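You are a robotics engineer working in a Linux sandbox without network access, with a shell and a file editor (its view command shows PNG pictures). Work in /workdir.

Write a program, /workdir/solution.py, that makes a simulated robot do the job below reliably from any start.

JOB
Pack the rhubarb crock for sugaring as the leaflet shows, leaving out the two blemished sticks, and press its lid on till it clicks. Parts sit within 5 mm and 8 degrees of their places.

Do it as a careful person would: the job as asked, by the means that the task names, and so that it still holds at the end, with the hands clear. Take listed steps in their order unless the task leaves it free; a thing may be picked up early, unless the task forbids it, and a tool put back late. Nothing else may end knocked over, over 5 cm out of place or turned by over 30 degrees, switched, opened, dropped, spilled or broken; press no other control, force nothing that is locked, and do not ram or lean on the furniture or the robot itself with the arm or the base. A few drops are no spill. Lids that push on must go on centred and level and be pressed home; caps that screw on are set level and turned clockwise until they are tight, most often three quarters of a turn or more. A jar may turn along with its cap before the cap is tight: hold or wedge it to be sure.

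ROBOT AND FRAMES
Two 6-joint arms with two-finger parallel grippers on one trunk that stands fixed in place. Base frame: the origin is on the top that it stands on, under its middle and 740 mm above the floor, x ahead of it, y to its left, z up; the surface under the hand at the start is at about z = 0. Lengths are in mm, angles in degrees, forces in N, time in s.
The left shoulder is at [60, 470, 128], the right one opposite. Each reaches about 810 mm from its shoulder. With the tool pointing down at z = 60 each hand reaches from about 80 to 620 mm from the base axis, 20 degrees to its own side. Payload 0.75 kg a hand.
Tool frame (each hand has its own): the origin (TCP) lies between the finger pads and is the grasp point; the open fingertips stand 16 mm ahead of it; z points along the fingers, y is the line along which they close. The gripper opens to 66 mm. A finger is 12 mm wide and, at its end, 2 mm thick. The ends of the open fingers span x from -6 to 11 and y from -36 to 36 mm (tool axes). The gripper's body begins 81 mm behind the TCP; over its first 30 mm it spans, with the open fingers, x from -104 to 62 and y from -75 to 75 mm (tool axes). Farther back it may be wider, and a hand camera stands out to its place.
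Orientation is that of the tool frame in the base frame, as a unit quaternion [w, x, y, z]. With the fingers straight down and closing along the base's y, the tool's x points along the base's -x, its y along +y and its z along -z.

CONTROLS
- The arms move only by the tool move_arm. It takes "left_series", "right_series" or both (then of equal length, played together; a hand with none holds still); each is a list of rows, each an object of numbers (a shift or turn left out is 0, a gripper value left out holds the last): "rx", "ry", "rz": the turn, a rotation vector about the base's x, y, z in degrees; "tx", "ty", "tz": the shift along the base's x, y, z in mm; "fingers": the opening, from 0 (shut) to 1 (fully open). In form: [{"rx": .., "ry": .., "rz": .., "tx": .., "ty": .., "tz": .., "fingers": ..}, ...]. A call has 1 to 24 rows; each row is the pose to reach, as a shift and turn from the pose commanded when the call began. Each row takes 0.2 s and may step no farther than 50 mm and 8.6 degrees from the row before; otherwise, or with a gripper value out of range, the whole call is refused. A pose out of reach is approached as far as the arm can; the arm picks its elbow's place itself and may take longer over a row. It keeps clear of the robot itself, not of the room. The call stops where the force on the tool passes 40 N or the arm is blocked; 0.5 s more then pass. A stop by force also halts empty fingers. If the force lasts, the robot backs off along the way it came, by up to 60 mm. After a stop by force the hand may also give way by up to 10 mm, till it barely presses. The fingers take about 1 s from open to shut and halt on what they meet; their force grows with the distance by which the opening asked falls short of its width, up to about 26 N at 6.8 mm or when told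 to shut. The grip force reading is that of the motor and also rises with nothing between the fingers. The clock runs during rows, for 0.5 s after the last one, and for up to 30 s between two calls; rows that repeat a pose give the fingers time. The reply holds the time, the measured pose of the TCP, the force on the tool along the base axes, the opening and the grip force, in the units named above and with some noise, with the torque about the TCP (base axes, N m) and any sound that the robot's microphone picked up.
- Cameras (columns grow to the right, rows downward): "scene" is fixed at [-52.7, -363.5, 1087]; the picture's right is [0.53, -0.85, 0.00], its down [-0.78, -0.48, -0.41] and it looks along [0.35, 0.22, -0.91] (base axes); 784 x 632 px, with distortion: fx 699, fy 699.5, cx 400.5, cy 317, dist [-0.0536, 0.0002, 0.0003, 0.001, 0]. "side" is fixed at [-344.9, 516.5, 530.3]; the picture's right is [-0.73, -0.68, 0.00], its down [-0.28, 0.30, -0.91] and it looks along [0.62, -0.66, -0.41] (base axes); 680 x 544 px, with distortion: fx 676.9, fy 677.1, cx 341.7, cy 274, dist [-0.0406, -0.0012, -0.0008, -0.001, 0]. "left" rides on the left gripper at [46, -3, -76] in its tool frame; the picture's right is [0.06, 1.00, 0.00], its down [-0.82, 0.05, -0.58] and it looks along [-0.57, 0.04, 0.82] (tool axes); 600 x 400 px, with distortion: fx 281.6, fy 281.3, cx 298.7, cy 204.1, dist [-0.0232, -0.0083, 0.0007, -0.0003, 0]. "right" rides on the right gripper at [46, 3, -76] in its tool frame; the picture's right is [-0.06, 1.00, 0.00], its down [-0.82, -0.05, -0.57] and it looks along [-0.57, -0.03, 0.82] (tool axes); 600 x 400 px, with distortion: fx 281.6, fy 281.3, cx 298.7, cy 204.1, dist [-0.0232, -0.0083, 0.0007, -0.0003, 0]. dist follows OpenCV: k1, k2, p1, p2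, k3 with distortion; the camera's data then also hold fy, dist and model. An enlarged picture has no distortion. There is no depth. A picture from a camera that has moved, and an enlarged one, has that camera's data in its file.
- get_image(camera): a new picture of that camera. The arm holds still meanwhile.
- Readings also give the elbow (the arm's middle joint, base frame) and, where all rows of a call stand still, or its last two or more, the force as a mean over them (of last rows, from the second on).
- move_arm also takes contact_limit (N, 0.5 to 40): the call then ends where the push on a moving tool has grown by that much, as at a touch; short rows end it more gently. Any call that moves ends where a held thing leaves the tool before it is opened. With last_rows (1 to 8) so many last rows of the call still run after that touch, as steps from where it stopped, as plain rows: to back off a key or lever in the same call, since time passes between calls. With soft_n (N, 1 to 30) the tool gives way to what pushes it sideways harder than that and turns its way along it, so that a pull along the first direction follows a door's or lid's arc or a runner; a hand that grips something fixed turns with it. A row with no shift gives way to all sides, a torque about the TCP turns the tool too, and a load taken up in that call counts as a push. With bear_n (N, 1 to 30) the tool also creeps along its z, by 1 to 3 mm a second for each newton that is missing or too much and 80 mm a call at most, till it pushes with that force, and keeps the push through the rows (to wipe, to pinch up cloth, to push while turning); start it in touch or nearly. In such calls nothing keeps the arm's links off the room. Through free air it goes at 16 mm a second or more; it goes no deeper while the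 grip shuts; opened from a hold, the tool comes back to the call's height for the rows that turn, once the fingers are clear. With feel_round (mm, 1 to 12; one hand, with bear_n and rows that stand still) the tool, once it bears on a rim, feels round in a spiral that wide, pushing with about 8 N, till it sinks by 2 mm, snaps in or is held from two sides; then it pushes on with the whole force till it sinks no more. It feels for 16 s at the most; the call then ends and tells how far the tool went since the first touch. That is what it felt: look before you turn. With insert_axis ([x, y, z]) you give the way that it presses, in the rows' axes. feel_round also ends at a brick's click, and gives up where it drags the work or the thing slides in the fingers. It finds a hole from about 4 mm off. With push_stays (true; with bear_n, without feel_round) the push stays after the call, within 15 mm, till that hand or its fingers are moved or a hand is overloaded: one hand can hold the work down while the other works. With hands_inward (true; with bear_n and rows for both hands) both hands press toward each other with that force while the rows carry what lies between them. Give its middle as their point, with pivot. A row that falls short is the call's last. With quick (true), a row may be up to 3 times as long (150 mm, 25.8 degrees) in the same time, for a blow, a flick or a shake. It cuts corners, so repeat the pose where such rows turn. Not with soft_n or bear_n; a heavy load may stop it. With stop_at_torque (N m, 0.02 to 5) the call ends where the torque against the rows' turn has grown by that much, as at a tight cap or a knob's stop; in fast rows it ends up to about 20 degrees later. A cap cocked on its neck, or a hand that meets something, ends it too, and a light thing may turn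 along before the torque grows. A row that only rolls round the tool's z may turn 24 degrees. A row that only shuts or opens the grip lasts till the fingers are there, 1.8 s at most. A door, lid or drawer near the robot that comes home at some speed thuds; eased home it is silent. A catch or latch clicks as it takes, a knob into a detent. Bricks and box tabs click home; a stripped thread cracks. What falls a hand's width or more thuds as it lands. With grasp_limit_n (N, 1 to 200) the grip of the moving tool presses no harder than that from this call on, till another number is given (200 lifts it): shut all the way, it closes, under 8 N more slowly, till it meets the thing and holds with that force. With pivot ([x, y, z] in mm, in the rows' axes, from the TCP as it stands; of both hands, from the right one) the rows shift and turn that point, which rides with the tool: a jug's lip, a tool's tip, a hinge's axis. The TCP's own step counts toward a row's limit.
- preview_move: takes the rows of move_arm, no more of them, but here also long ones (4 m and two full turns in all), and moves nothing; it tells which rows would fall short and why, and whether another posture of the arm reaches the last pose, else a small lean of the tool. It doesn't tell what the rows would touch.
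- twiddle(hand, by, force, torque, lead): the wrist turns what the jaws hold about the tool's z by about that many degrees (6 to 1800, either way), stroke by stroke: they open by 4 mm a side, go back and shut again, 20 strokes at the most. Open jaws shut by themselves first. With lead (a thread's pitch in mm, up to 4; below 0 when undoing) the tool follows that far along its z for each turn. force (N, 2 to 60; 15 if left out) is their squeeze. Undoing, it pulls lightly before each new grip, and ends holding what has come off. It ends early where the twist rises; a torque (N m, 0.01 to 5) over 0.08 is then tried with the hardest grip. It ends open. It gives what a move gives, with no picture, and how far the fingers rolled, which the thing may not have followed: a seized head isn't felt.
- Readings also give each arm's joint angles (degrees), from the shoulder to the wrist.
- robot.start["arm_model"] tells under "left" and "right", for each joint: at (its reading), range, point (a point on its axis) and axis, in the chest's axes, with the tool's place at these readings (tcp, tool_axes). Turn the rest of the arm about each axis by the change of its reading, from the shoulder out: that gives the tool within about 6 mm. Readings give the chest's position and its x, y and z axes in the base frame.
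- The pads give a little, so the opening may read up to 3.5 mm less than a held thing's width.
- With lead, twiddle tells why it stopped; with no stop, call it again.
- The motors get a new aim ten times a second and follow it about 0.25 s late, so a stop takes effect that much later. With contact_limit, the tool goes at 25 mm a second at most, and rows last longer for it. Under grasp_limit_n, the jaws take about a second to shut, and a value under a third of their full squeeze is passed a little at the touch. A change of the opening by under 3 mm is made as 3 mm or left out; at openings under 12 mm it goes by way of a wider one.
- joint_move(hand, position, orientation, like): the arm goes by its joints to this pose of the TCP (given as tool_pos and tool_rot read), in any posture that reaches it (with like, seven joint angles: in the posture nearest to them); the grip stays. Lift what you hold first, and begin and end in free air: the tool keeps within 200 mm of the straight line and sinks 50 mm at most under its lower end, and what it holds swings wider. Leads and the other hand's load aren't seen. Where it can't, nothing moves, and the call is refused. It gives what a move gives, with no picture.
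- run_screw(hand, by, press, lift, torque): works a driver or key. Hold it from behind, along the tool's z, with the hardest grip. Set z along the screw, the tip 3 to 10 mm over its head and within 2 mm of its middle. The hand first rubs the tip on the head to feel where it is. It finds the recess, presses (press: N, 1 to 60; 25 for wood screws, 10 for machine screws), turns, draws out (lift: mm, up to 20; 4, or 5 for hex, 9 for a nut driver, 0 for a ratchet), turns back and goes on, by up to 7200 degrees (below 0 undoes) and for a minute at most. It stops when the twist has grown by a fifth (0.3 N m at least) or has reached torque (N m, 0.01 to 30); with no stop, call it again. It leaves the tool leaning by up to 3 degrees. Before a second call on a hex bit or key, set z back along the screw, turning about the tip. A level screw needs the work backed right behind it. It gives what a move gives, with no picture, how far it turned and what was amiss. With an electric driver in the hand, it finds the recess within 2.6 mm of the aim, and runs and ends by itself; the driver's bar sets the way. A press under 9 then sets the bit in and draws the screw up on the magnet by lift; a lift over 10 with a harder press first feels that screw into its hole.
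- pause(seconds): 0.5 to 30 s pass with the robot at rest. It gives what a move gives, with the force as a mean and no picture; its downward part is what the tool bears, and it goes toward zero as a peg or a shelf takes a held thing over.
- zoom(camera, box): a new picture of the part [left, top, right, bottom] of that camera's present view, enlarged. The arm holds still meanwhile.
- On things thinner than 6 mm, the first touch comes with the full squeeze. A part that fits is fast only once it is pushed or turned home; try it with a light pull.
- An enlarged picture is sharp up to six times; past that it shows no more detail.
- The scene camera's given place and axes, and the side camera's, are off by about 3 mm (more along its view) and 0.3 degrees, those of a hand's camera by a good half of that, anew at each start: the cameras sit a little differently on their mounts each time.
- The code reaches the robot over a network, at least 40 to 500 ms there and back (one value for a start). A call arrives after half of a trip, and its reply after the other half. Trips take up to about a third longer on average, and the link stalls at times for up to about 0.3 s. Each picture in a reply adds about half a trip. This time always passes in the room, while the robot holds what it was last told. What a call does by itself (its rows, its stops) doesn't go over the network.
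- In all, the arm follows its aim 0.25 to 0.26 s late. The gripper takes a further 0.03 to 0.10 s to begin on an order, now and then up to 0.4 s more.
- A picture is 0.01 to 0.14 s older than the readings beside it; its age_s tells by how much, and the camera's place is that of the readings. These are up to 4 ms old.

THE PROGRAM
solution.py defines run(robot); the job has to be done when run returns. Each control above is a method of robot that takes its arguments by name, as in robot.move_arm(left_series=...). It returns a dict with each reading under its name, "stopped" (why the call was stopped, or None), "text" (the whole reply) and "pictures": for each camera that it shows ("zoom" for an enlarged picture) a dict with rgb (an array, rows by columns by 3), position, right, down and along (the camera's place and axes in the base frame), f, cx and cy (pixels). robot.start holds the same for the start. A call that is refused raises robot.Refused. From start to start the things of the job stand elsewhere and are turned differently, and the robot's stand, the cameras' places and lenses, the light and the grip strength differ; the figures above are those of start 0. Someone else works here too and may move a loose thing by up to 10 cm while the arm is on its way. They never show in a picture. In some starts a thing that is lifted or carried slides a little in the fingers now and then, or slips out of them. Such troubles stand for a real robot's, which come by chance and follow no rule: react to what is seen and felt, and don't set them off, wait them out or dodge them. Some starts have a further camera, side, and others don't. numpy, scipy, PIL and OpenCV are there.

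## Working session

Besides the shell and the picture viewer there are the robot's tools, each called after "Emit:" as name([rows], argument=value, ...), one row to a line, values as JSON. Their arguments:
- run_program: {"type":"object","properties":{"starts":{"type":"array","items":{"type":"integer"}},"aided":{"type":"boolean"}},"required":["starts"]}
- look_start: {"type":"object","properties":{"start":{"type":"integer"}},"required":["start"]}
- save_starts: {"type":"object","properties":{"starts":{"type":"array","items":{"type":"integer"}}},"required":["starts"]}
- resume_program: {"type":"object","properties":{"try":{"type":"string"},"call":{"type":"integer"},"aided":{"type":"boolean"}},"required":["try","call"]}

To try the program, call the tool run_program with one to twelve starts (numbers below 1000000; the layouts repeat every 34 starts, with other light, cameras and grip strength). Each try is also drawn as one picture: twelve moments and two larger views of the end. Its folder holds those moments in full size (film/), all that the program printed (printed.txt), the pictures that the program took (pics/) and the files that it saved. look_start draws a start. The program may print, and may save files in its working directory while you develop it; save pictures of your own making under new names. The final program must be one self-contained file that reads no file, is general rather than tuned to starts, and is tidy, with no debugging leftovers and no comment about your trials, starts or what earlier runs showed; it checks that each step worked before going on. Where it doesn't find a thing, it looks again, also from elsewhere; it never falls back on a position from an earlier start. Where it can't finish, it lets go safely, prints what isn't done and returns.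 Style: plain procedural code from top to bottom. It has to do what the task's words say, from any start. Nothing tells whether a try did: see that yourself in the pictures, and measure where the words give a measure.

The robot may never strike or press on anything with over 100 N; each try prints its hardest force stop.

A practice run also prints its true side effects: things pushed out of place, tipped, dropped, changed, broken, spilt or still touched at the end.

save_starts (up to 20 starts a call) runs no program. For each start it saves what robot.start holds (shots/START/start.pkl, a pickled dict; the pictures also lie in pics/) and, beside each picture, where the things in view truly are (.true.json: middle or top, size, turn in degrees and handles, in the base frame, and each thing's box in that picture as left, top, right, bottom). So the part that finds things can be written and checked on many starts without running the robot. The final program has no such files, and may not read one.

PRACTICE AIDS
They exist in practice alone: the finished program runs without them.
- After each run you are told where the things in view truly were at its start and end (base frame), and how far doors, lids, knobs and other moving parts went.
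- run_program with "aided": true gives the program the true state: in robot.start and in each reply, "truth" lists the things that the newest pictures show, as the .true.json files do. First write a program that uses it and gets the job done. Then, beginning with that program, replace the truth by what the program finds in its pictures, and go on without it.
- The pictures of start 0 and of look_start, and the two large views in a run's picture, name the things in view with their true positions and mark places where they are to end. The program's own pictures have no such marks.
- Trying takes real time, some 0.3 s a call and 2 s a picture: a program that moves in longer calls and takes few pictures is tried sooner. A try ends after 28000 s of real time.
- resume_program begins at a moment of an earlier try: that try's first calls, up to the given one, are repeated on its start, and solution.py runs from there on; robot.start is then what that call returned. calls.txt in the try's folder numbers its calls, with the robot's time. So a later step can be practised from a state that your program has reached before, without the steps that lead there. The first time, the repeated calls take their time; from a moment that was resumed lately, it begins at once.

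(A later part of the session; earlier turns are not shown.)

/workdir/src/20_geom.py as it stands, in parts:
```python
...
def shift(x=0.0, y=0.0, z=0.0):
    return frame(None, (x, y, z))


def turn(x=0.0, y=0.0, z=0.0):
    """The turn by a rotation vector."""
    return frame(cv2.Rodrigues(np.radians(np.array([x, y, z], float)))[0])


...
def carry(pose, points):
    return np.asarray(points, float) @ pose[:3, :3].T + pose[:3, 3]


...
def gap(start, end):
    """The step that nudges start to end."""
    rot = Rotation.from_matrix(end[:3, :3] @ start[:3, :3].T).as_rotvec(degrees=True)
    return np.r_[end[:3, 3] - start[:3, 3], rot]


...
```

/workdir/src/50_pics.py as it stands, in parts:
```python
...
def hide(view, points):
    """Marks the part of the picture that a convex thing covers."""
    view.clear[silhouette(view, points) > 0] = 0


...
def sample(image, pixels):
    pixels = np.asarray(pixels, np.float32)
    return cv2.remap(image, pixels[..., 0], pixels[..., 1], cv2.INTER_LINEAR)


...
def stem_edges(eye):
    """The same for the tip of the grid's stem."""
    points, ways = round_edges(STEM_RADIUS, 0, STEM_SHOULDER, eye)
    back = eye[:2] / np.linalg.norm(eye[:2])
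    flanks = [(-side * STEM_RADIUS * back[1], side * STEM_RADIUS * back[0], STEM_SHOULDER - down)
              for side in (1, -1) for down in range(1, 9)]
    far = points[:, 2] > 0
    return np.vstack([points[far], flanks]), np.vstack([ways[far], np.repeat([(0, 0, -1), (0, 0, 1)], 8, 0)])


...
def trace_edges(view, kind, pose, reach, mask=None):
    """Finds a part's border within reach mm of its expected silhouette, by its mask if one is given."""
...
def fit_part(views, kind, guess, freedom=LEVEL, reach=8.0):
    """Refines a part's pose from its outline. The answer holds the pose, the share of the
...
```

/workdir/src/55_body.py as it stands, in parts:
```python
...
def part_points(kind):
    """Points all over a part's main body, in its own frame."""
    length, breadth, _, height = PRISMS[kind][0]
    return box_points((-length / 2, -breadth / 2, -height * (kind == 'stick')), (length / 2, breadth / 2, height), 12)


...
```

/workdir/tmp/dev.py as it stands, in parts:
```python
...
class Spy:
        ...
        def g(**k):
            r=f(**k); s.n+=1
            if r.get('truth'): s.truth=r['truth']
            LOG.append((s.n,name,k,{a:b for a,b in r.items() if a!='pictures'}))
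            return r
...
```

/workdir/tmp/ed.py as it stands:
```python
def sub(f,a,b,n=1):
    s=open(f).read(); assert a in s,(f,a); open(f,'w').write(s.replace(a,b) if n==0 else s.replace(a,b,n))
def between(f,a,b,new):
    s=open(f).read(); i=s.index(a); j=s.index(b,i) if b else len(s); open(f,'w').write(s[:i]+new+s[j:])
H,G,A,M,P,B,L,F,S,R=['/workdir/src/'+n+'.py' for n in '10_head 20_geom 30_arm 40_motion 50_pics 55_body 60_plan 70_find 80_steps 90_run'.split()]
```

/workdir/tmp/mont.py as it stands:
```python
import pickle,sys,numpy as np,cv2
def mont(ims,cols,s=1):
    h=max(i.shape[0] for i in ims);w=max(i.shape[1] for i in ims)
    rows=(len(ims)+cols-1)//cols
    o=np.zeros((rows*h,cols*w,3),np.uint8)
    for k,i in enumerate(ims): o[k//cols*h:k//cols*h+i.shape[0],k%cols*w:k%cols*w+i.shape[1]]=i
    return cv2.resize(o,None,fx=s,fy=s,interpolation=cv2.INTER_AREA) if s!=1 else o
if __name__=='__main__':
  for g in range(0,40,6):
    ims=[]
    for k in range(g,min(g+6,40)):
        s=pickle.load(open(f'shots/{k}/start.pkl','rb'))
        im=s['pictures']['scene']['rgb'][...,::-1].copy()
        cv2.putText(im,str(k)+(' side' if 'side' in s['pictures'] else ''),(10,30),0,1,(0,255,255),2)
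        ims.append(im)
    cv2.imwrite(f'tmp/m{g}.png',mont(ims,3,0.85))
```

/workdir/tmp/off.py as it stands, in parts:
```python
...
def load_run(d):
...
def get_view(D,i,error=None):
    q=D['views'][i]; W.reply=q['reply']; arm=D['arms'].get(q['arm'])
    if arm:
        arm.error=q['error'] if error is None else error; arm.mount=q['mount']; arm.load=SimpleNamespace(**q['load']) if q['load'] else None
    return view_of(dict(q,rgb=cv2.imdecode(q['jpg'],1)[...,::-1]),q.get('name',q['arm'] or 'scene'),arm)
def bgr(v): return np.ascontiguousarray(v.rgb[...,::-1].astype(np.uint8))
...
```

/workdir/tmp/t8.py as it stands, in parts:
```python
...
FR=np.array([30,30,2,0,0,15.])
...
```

View /workdir/tmp/a.png

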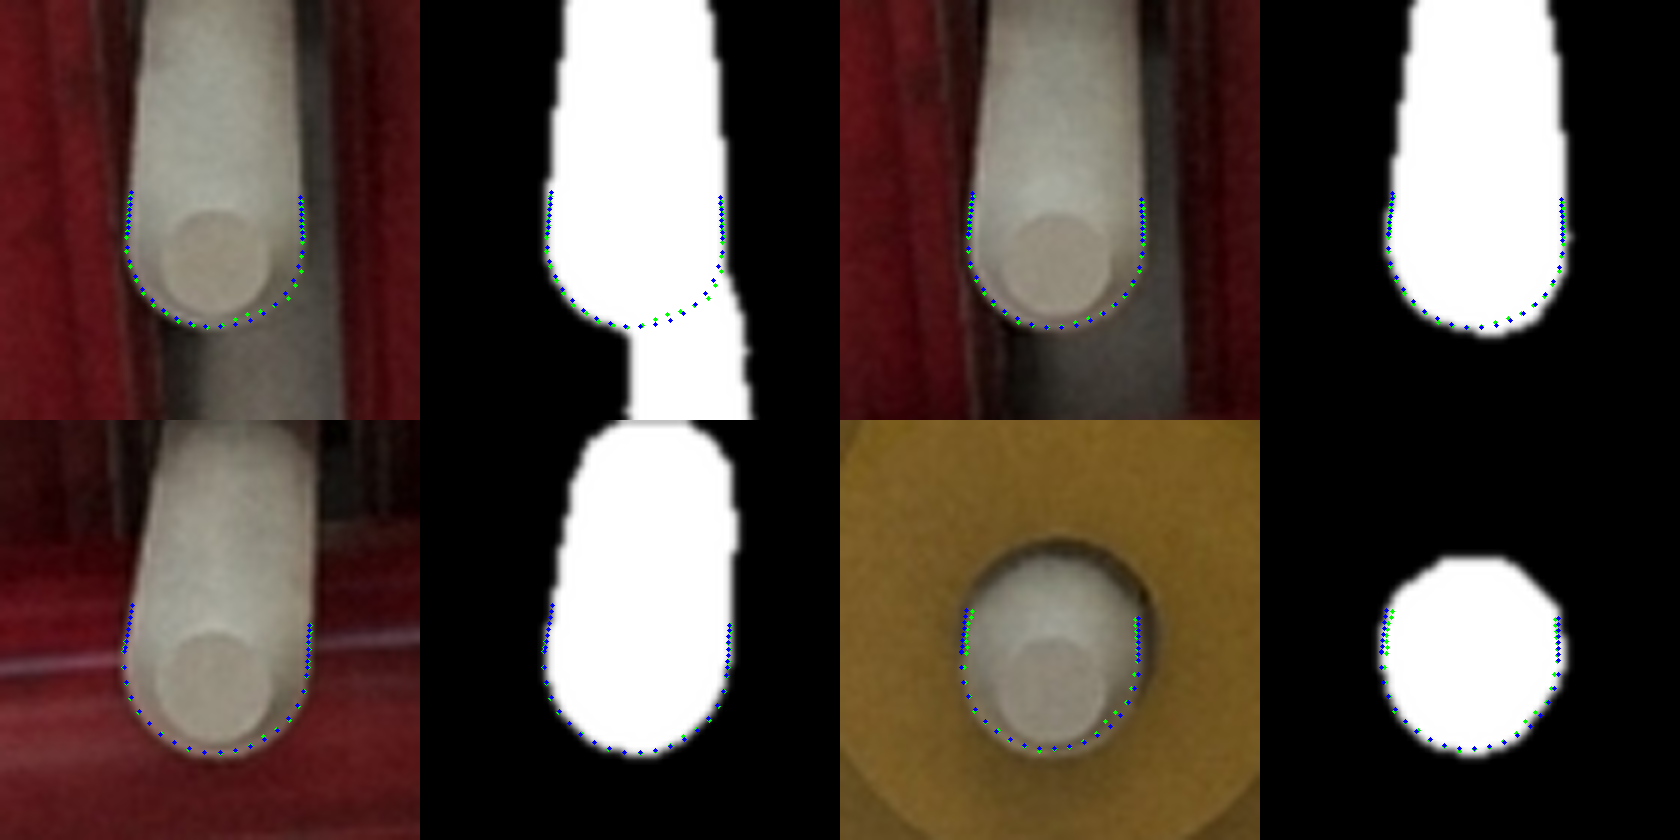

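```bash
cd /workdir/tmp; python3 - <<'E'
exec(open('/workdir/tmp/ed.py').read())
sub(P,"np.repeat([(0, 0, -1), (0, 0, 1)], 8, 0)","np.repeat([(0, 0, 1), (0, 0, -1)], 8, 0)")
E
python3 t8.py | grep stem | cut -c1-70; cat > t10.py <<'E'
from off import *
D=load_run('/workdir/runs/010_start2'); FR=np.array([30,30,2,0,0,15.])
for c in (72,268,504,528,92,137,195,248,309,362,436,491):
    i=D['idx'][c]; v=get_view(D,i); a=D['arms']['right']; C=D['views'][i+1]['crock']
    if a.load: hide(v,carry(v.tool@a.load.held,part_points('stick')*1.1))
    o=[]
    for e in ((3,-4,2),(-4,3,-2),(4,4,-3),(-4,-4,3),(0,6,0),(6,0,0),(-6,0,1),(0,-6,-1)):
        f=fit_part([v],'crock',shift(*e[:2])@C@turn(z=e[2]),FR,10); g=gap(C,f.pose)
        o.append('.' if np.abs(g[[0,1,5]]).max()<1.3 else f'{f.share:.2f}{g[[0,1,5]].round()}')
    print(c,*o)
E
python3 t10.py
```

```text
72 0.84 0.94 [-0.3  0.   0.7 -0.4] stem 0.00 [0. 0.] grid 0.98 [ 1.3 -
179 0.77 0.92 [-0.   0.4 -0.3 -0.4] stem 0.00 [0. 0.]
268 0.81 0.94 [ 0.2  0.2 -0.2 -0.4] stem 0.77 [ 1.4 -0.3]
396 0.71 0.94 [ 0.1  0.4  0.1 -0.3] stem 0.96 [ 1.5 -0.4]
504 0.56 0.89 [-0.2  0.2  0.1 -0.3] stem 0.99 [ 1.5 -0.4]
528 0.57 0.91 [-0.   0.4 -0.4 -0.4] stem 0.97 [ 0.4 -0.8] weight 0.97 
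72 . . . . . . . .
268 . . . . . . . .
504 . . . . . . . .
528 . . . . . . . .
92 0.60[-4.  1.  3.] 0.60[-4.  1.  3.] 0.60[-4.  1.  3.] 0.61[-4.  1.  3.] 0.61[-4.  1.  3.] 0.61[-4.  1.  3.] 0.60[-3.  1.  3.] 0.61[-4.  1.  3.]
137 . . . . . . . .
195 . . . . . . . .
248 . . . . . . . .
309 . . . . . . . .
362 . . . . . . . .
436 . . . . . . . .
491 . . . . . . . .
```

```bash
cd /workdir/tmp; cat > t9.py <<'E'
from off import *
D=load_run('/workdir/runs/010_start2'); ims=[]
i=D['idx'][92]; v=get_view(D,i); a=D['arms']['right']; C=D['views'][i+1]['crock']
hide(v,carry(v.tool@a.load.held,part_points('stick')*1.1))
for reach in (10,4):
    s=trace_edges(v,'crock',C,reach)
    im=bgr(v) if reach==10 else cv2.cvtColor(np.clip(128+v.blue*900,0,255).astype(np.uint8),8)
    im=cv2.resize(im[:300,80:520],None,fx=2,fy=2)
    for p in s.pixels: cv2.circle(im,tuple(((p-(80,0))*2).astype(int).tolist()),2,(0,255,0),-1)
    ims.append(im)
cv2.imwrite('a.png',mont(ims,2,1))
E
python3 t9.py
```

```text
(no output)
```

View /workdir/tmp/a.png

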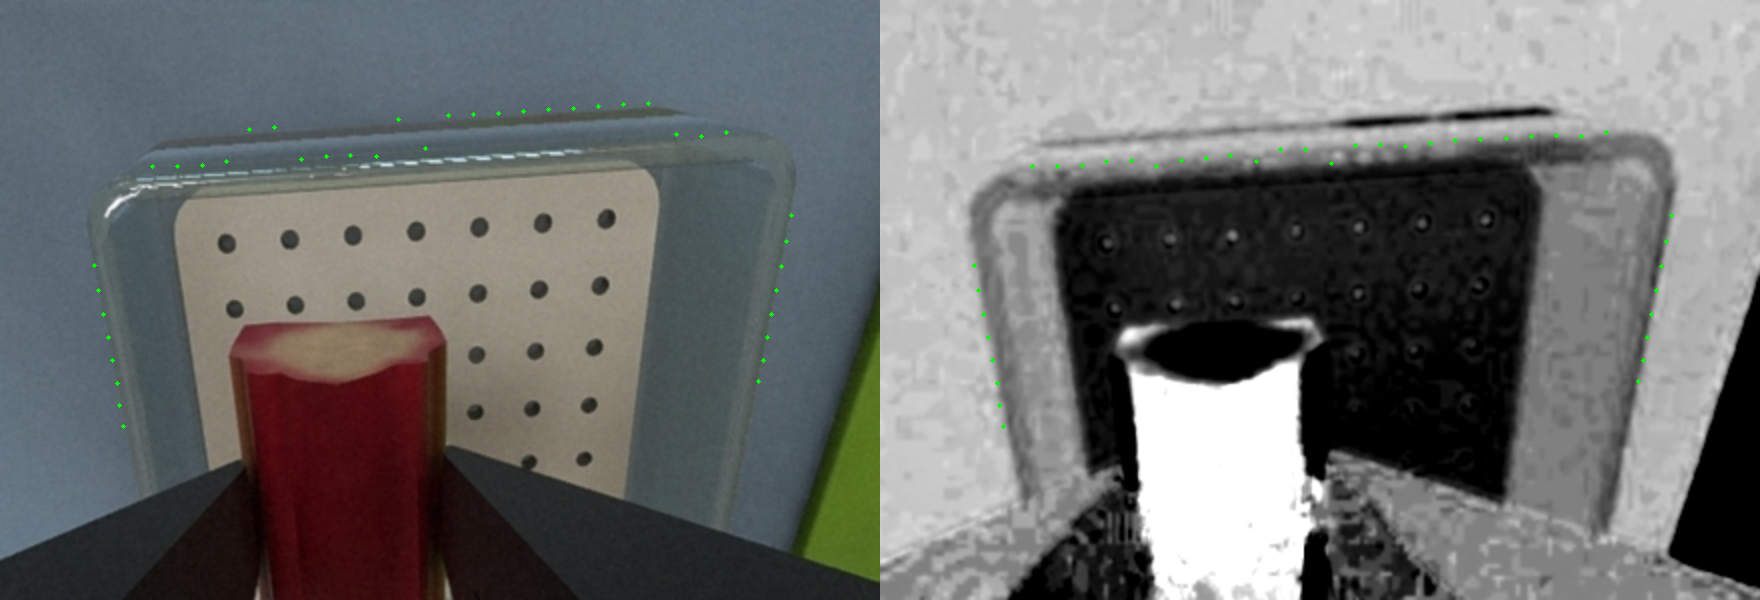

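```bash
cd /workdir/tmp; python3 - <<'E'
exec(open('/workdir/tmp/ed.py').read())
between(P,"        inner, outer = (rays + out","        rise += step",'''        deep, inner, outer = (rays + out * way + aside * way[..., ::-1] * (1, -1) for out in (-2.8, -1.0, 1.0))
        beyond = sample(bench, outer)
        step = beyond - (sample(view.blue, deep) + sample(view.blue, inner)) / 2
''')
E
python3 t10.py; python3 t8.py | cut -c1-90
```

```text
72 . . . . . . . .
268 . . . . . . . .
504 . . . . . . . .
528 . . . . . . . .
92 . . . . . . . .
137 . . . . . . . .
195 . . . . . . . .
248 . . . . . . . .
309 . . . . . . . .
362 . . . . . . . .
436 . . . . . . . .
491 . . . . . . . .
102 0.91 [ 4.  1. -4.] 0.81 [ 0.1  0.7  1.7 -0.3] | 0.79 [ 2.  3. -1.] 0.67 [-0.8 -0.4  6.
103 0.93 [2. 1. 0.] 0.90 [0.2 1.6 0.9 0.7] | 0.99 [4. 5. 0.] 0.85 [ 0.3 -0.4  4.3  0.6] | 
104 0.95 [ 6.  1. -1.] 0.92 [ 1.8 -2.1  1.4 -0.1] | 0.99 [ 4.  1. -1.] 0.94 [ 1.4 -3.5  4.
105 0.92 [ 1.  3. -3.] 0.93 [-2.4  3.7  1.2 -0.1] | 0.95 [1. 5. 0.] 0.92 [-2.1  1.4  3.3  
106 0.95 [ 1. -1. -2.] 0.94 [-0.5 -1.9  1.5 -0.5] | 0.99 [ 3.  1. -2.] 0.89 [-0.9 -4.   4.
107 0.93 [ 5.  0. -3.] 0.86 [ 0.6 -0.8  2.6 -0.3] | 0.99 [ 5.  2. -3.] 0.95 [ 0.9 -1.5  5.
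108 0.94 [ 5.  0. -1.] 0.93 [-1.4  0.8  2.2 -0.7] | 0.99 [ 3.  2. -1.] 0.89 [-0.5 -1.3  5.
109 0.92 [ 4.  2. -4.] 0.91 [-0.1  1.1  1.9 -0. ] | 0.95 [ 2.  2. -4.] 0.84 [ 0.3 -2.3  6.
110 0.96 [ 5. -1. -1.] 0.97 [-0.4 -0.8  1.   0.9] | 0.95 [-1.  1. -1.] 0.93 [-0.3 -1.9  4.
111 0.95 [ 4. -4.  1.] 0.94 [ 0.8 -5.   0.7  0.2] | 0.99 [ 4. -2.  1.] 0.84 [ 0.4 -5.8  4.
112 0.95 [ 5.  2. -3.] 0.89 [1.1 1.6 1.8 0.1] | 0.98 [ 3.  4. -0.] 0.89 [ 0.6 -0.4  5.5 -0
113 0.83 [ 5. -3. -4.] 0.74 [0.2 0.3 2.6 0.4] | 0.78 [3. 3. 2.] 0.71 [ 0.1 -0.8  7.1  0.5]
34 0.99 0.93 [-0.4 -0.4  1.9 -0.4]
72 0.84 0.96 [-0.6 -0.1  1.9 -0.4] stem 0.00 [0. 0.] grid 0.98 [ 1.5 -0.2  3.6 -0.   0.1 -
179 0.77 0.95 [-0.2  0.3  0.7 -0.3] stem 0.00 [0. 0.]
268 0.81 0.94 [-0.1  0.   0.9 -0.3] stem 0.77 [ 1.3 -0.3]
396 0.71 0.94 [-0.1  0.3  1.1 -0.3] stem 0.97 [ 1.3 -0.3]
504 0.56 0.90 [-0.4  0.1  1.1 -0.2] stem 0.99 [ 1.4 -0.3]
528 0.57 0.92 [-0.1  0.3  0.2 -0.4] stem 0.97 [ 0.2 -0.8] weight 0.97 [ 0.1 -0.3 46.8 -0.1
92 0.00 0.95 [-1.  -0.6  0.6 -0.5]
137 0.00 0.95 [-1.3  0.2  0.8 -0.5]
195 0.00 0.95 [-1.1 -0.1  0.1 -0.3]
248 0.00 0.96 [-1.2  0.6  0.5 -0.3]
309 0.00 0.95 [ 1.  -1.1 -0.3 -0.6]
362 0.00 0.97 [ 0.3 -1.  -0.  -0.4]
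436 0.00 0.96 [ 1.1 -0.7 -0.3 -0.6]
491 0.00 0.96 [ 0.2 -1.  -0.3 -0.5]
```

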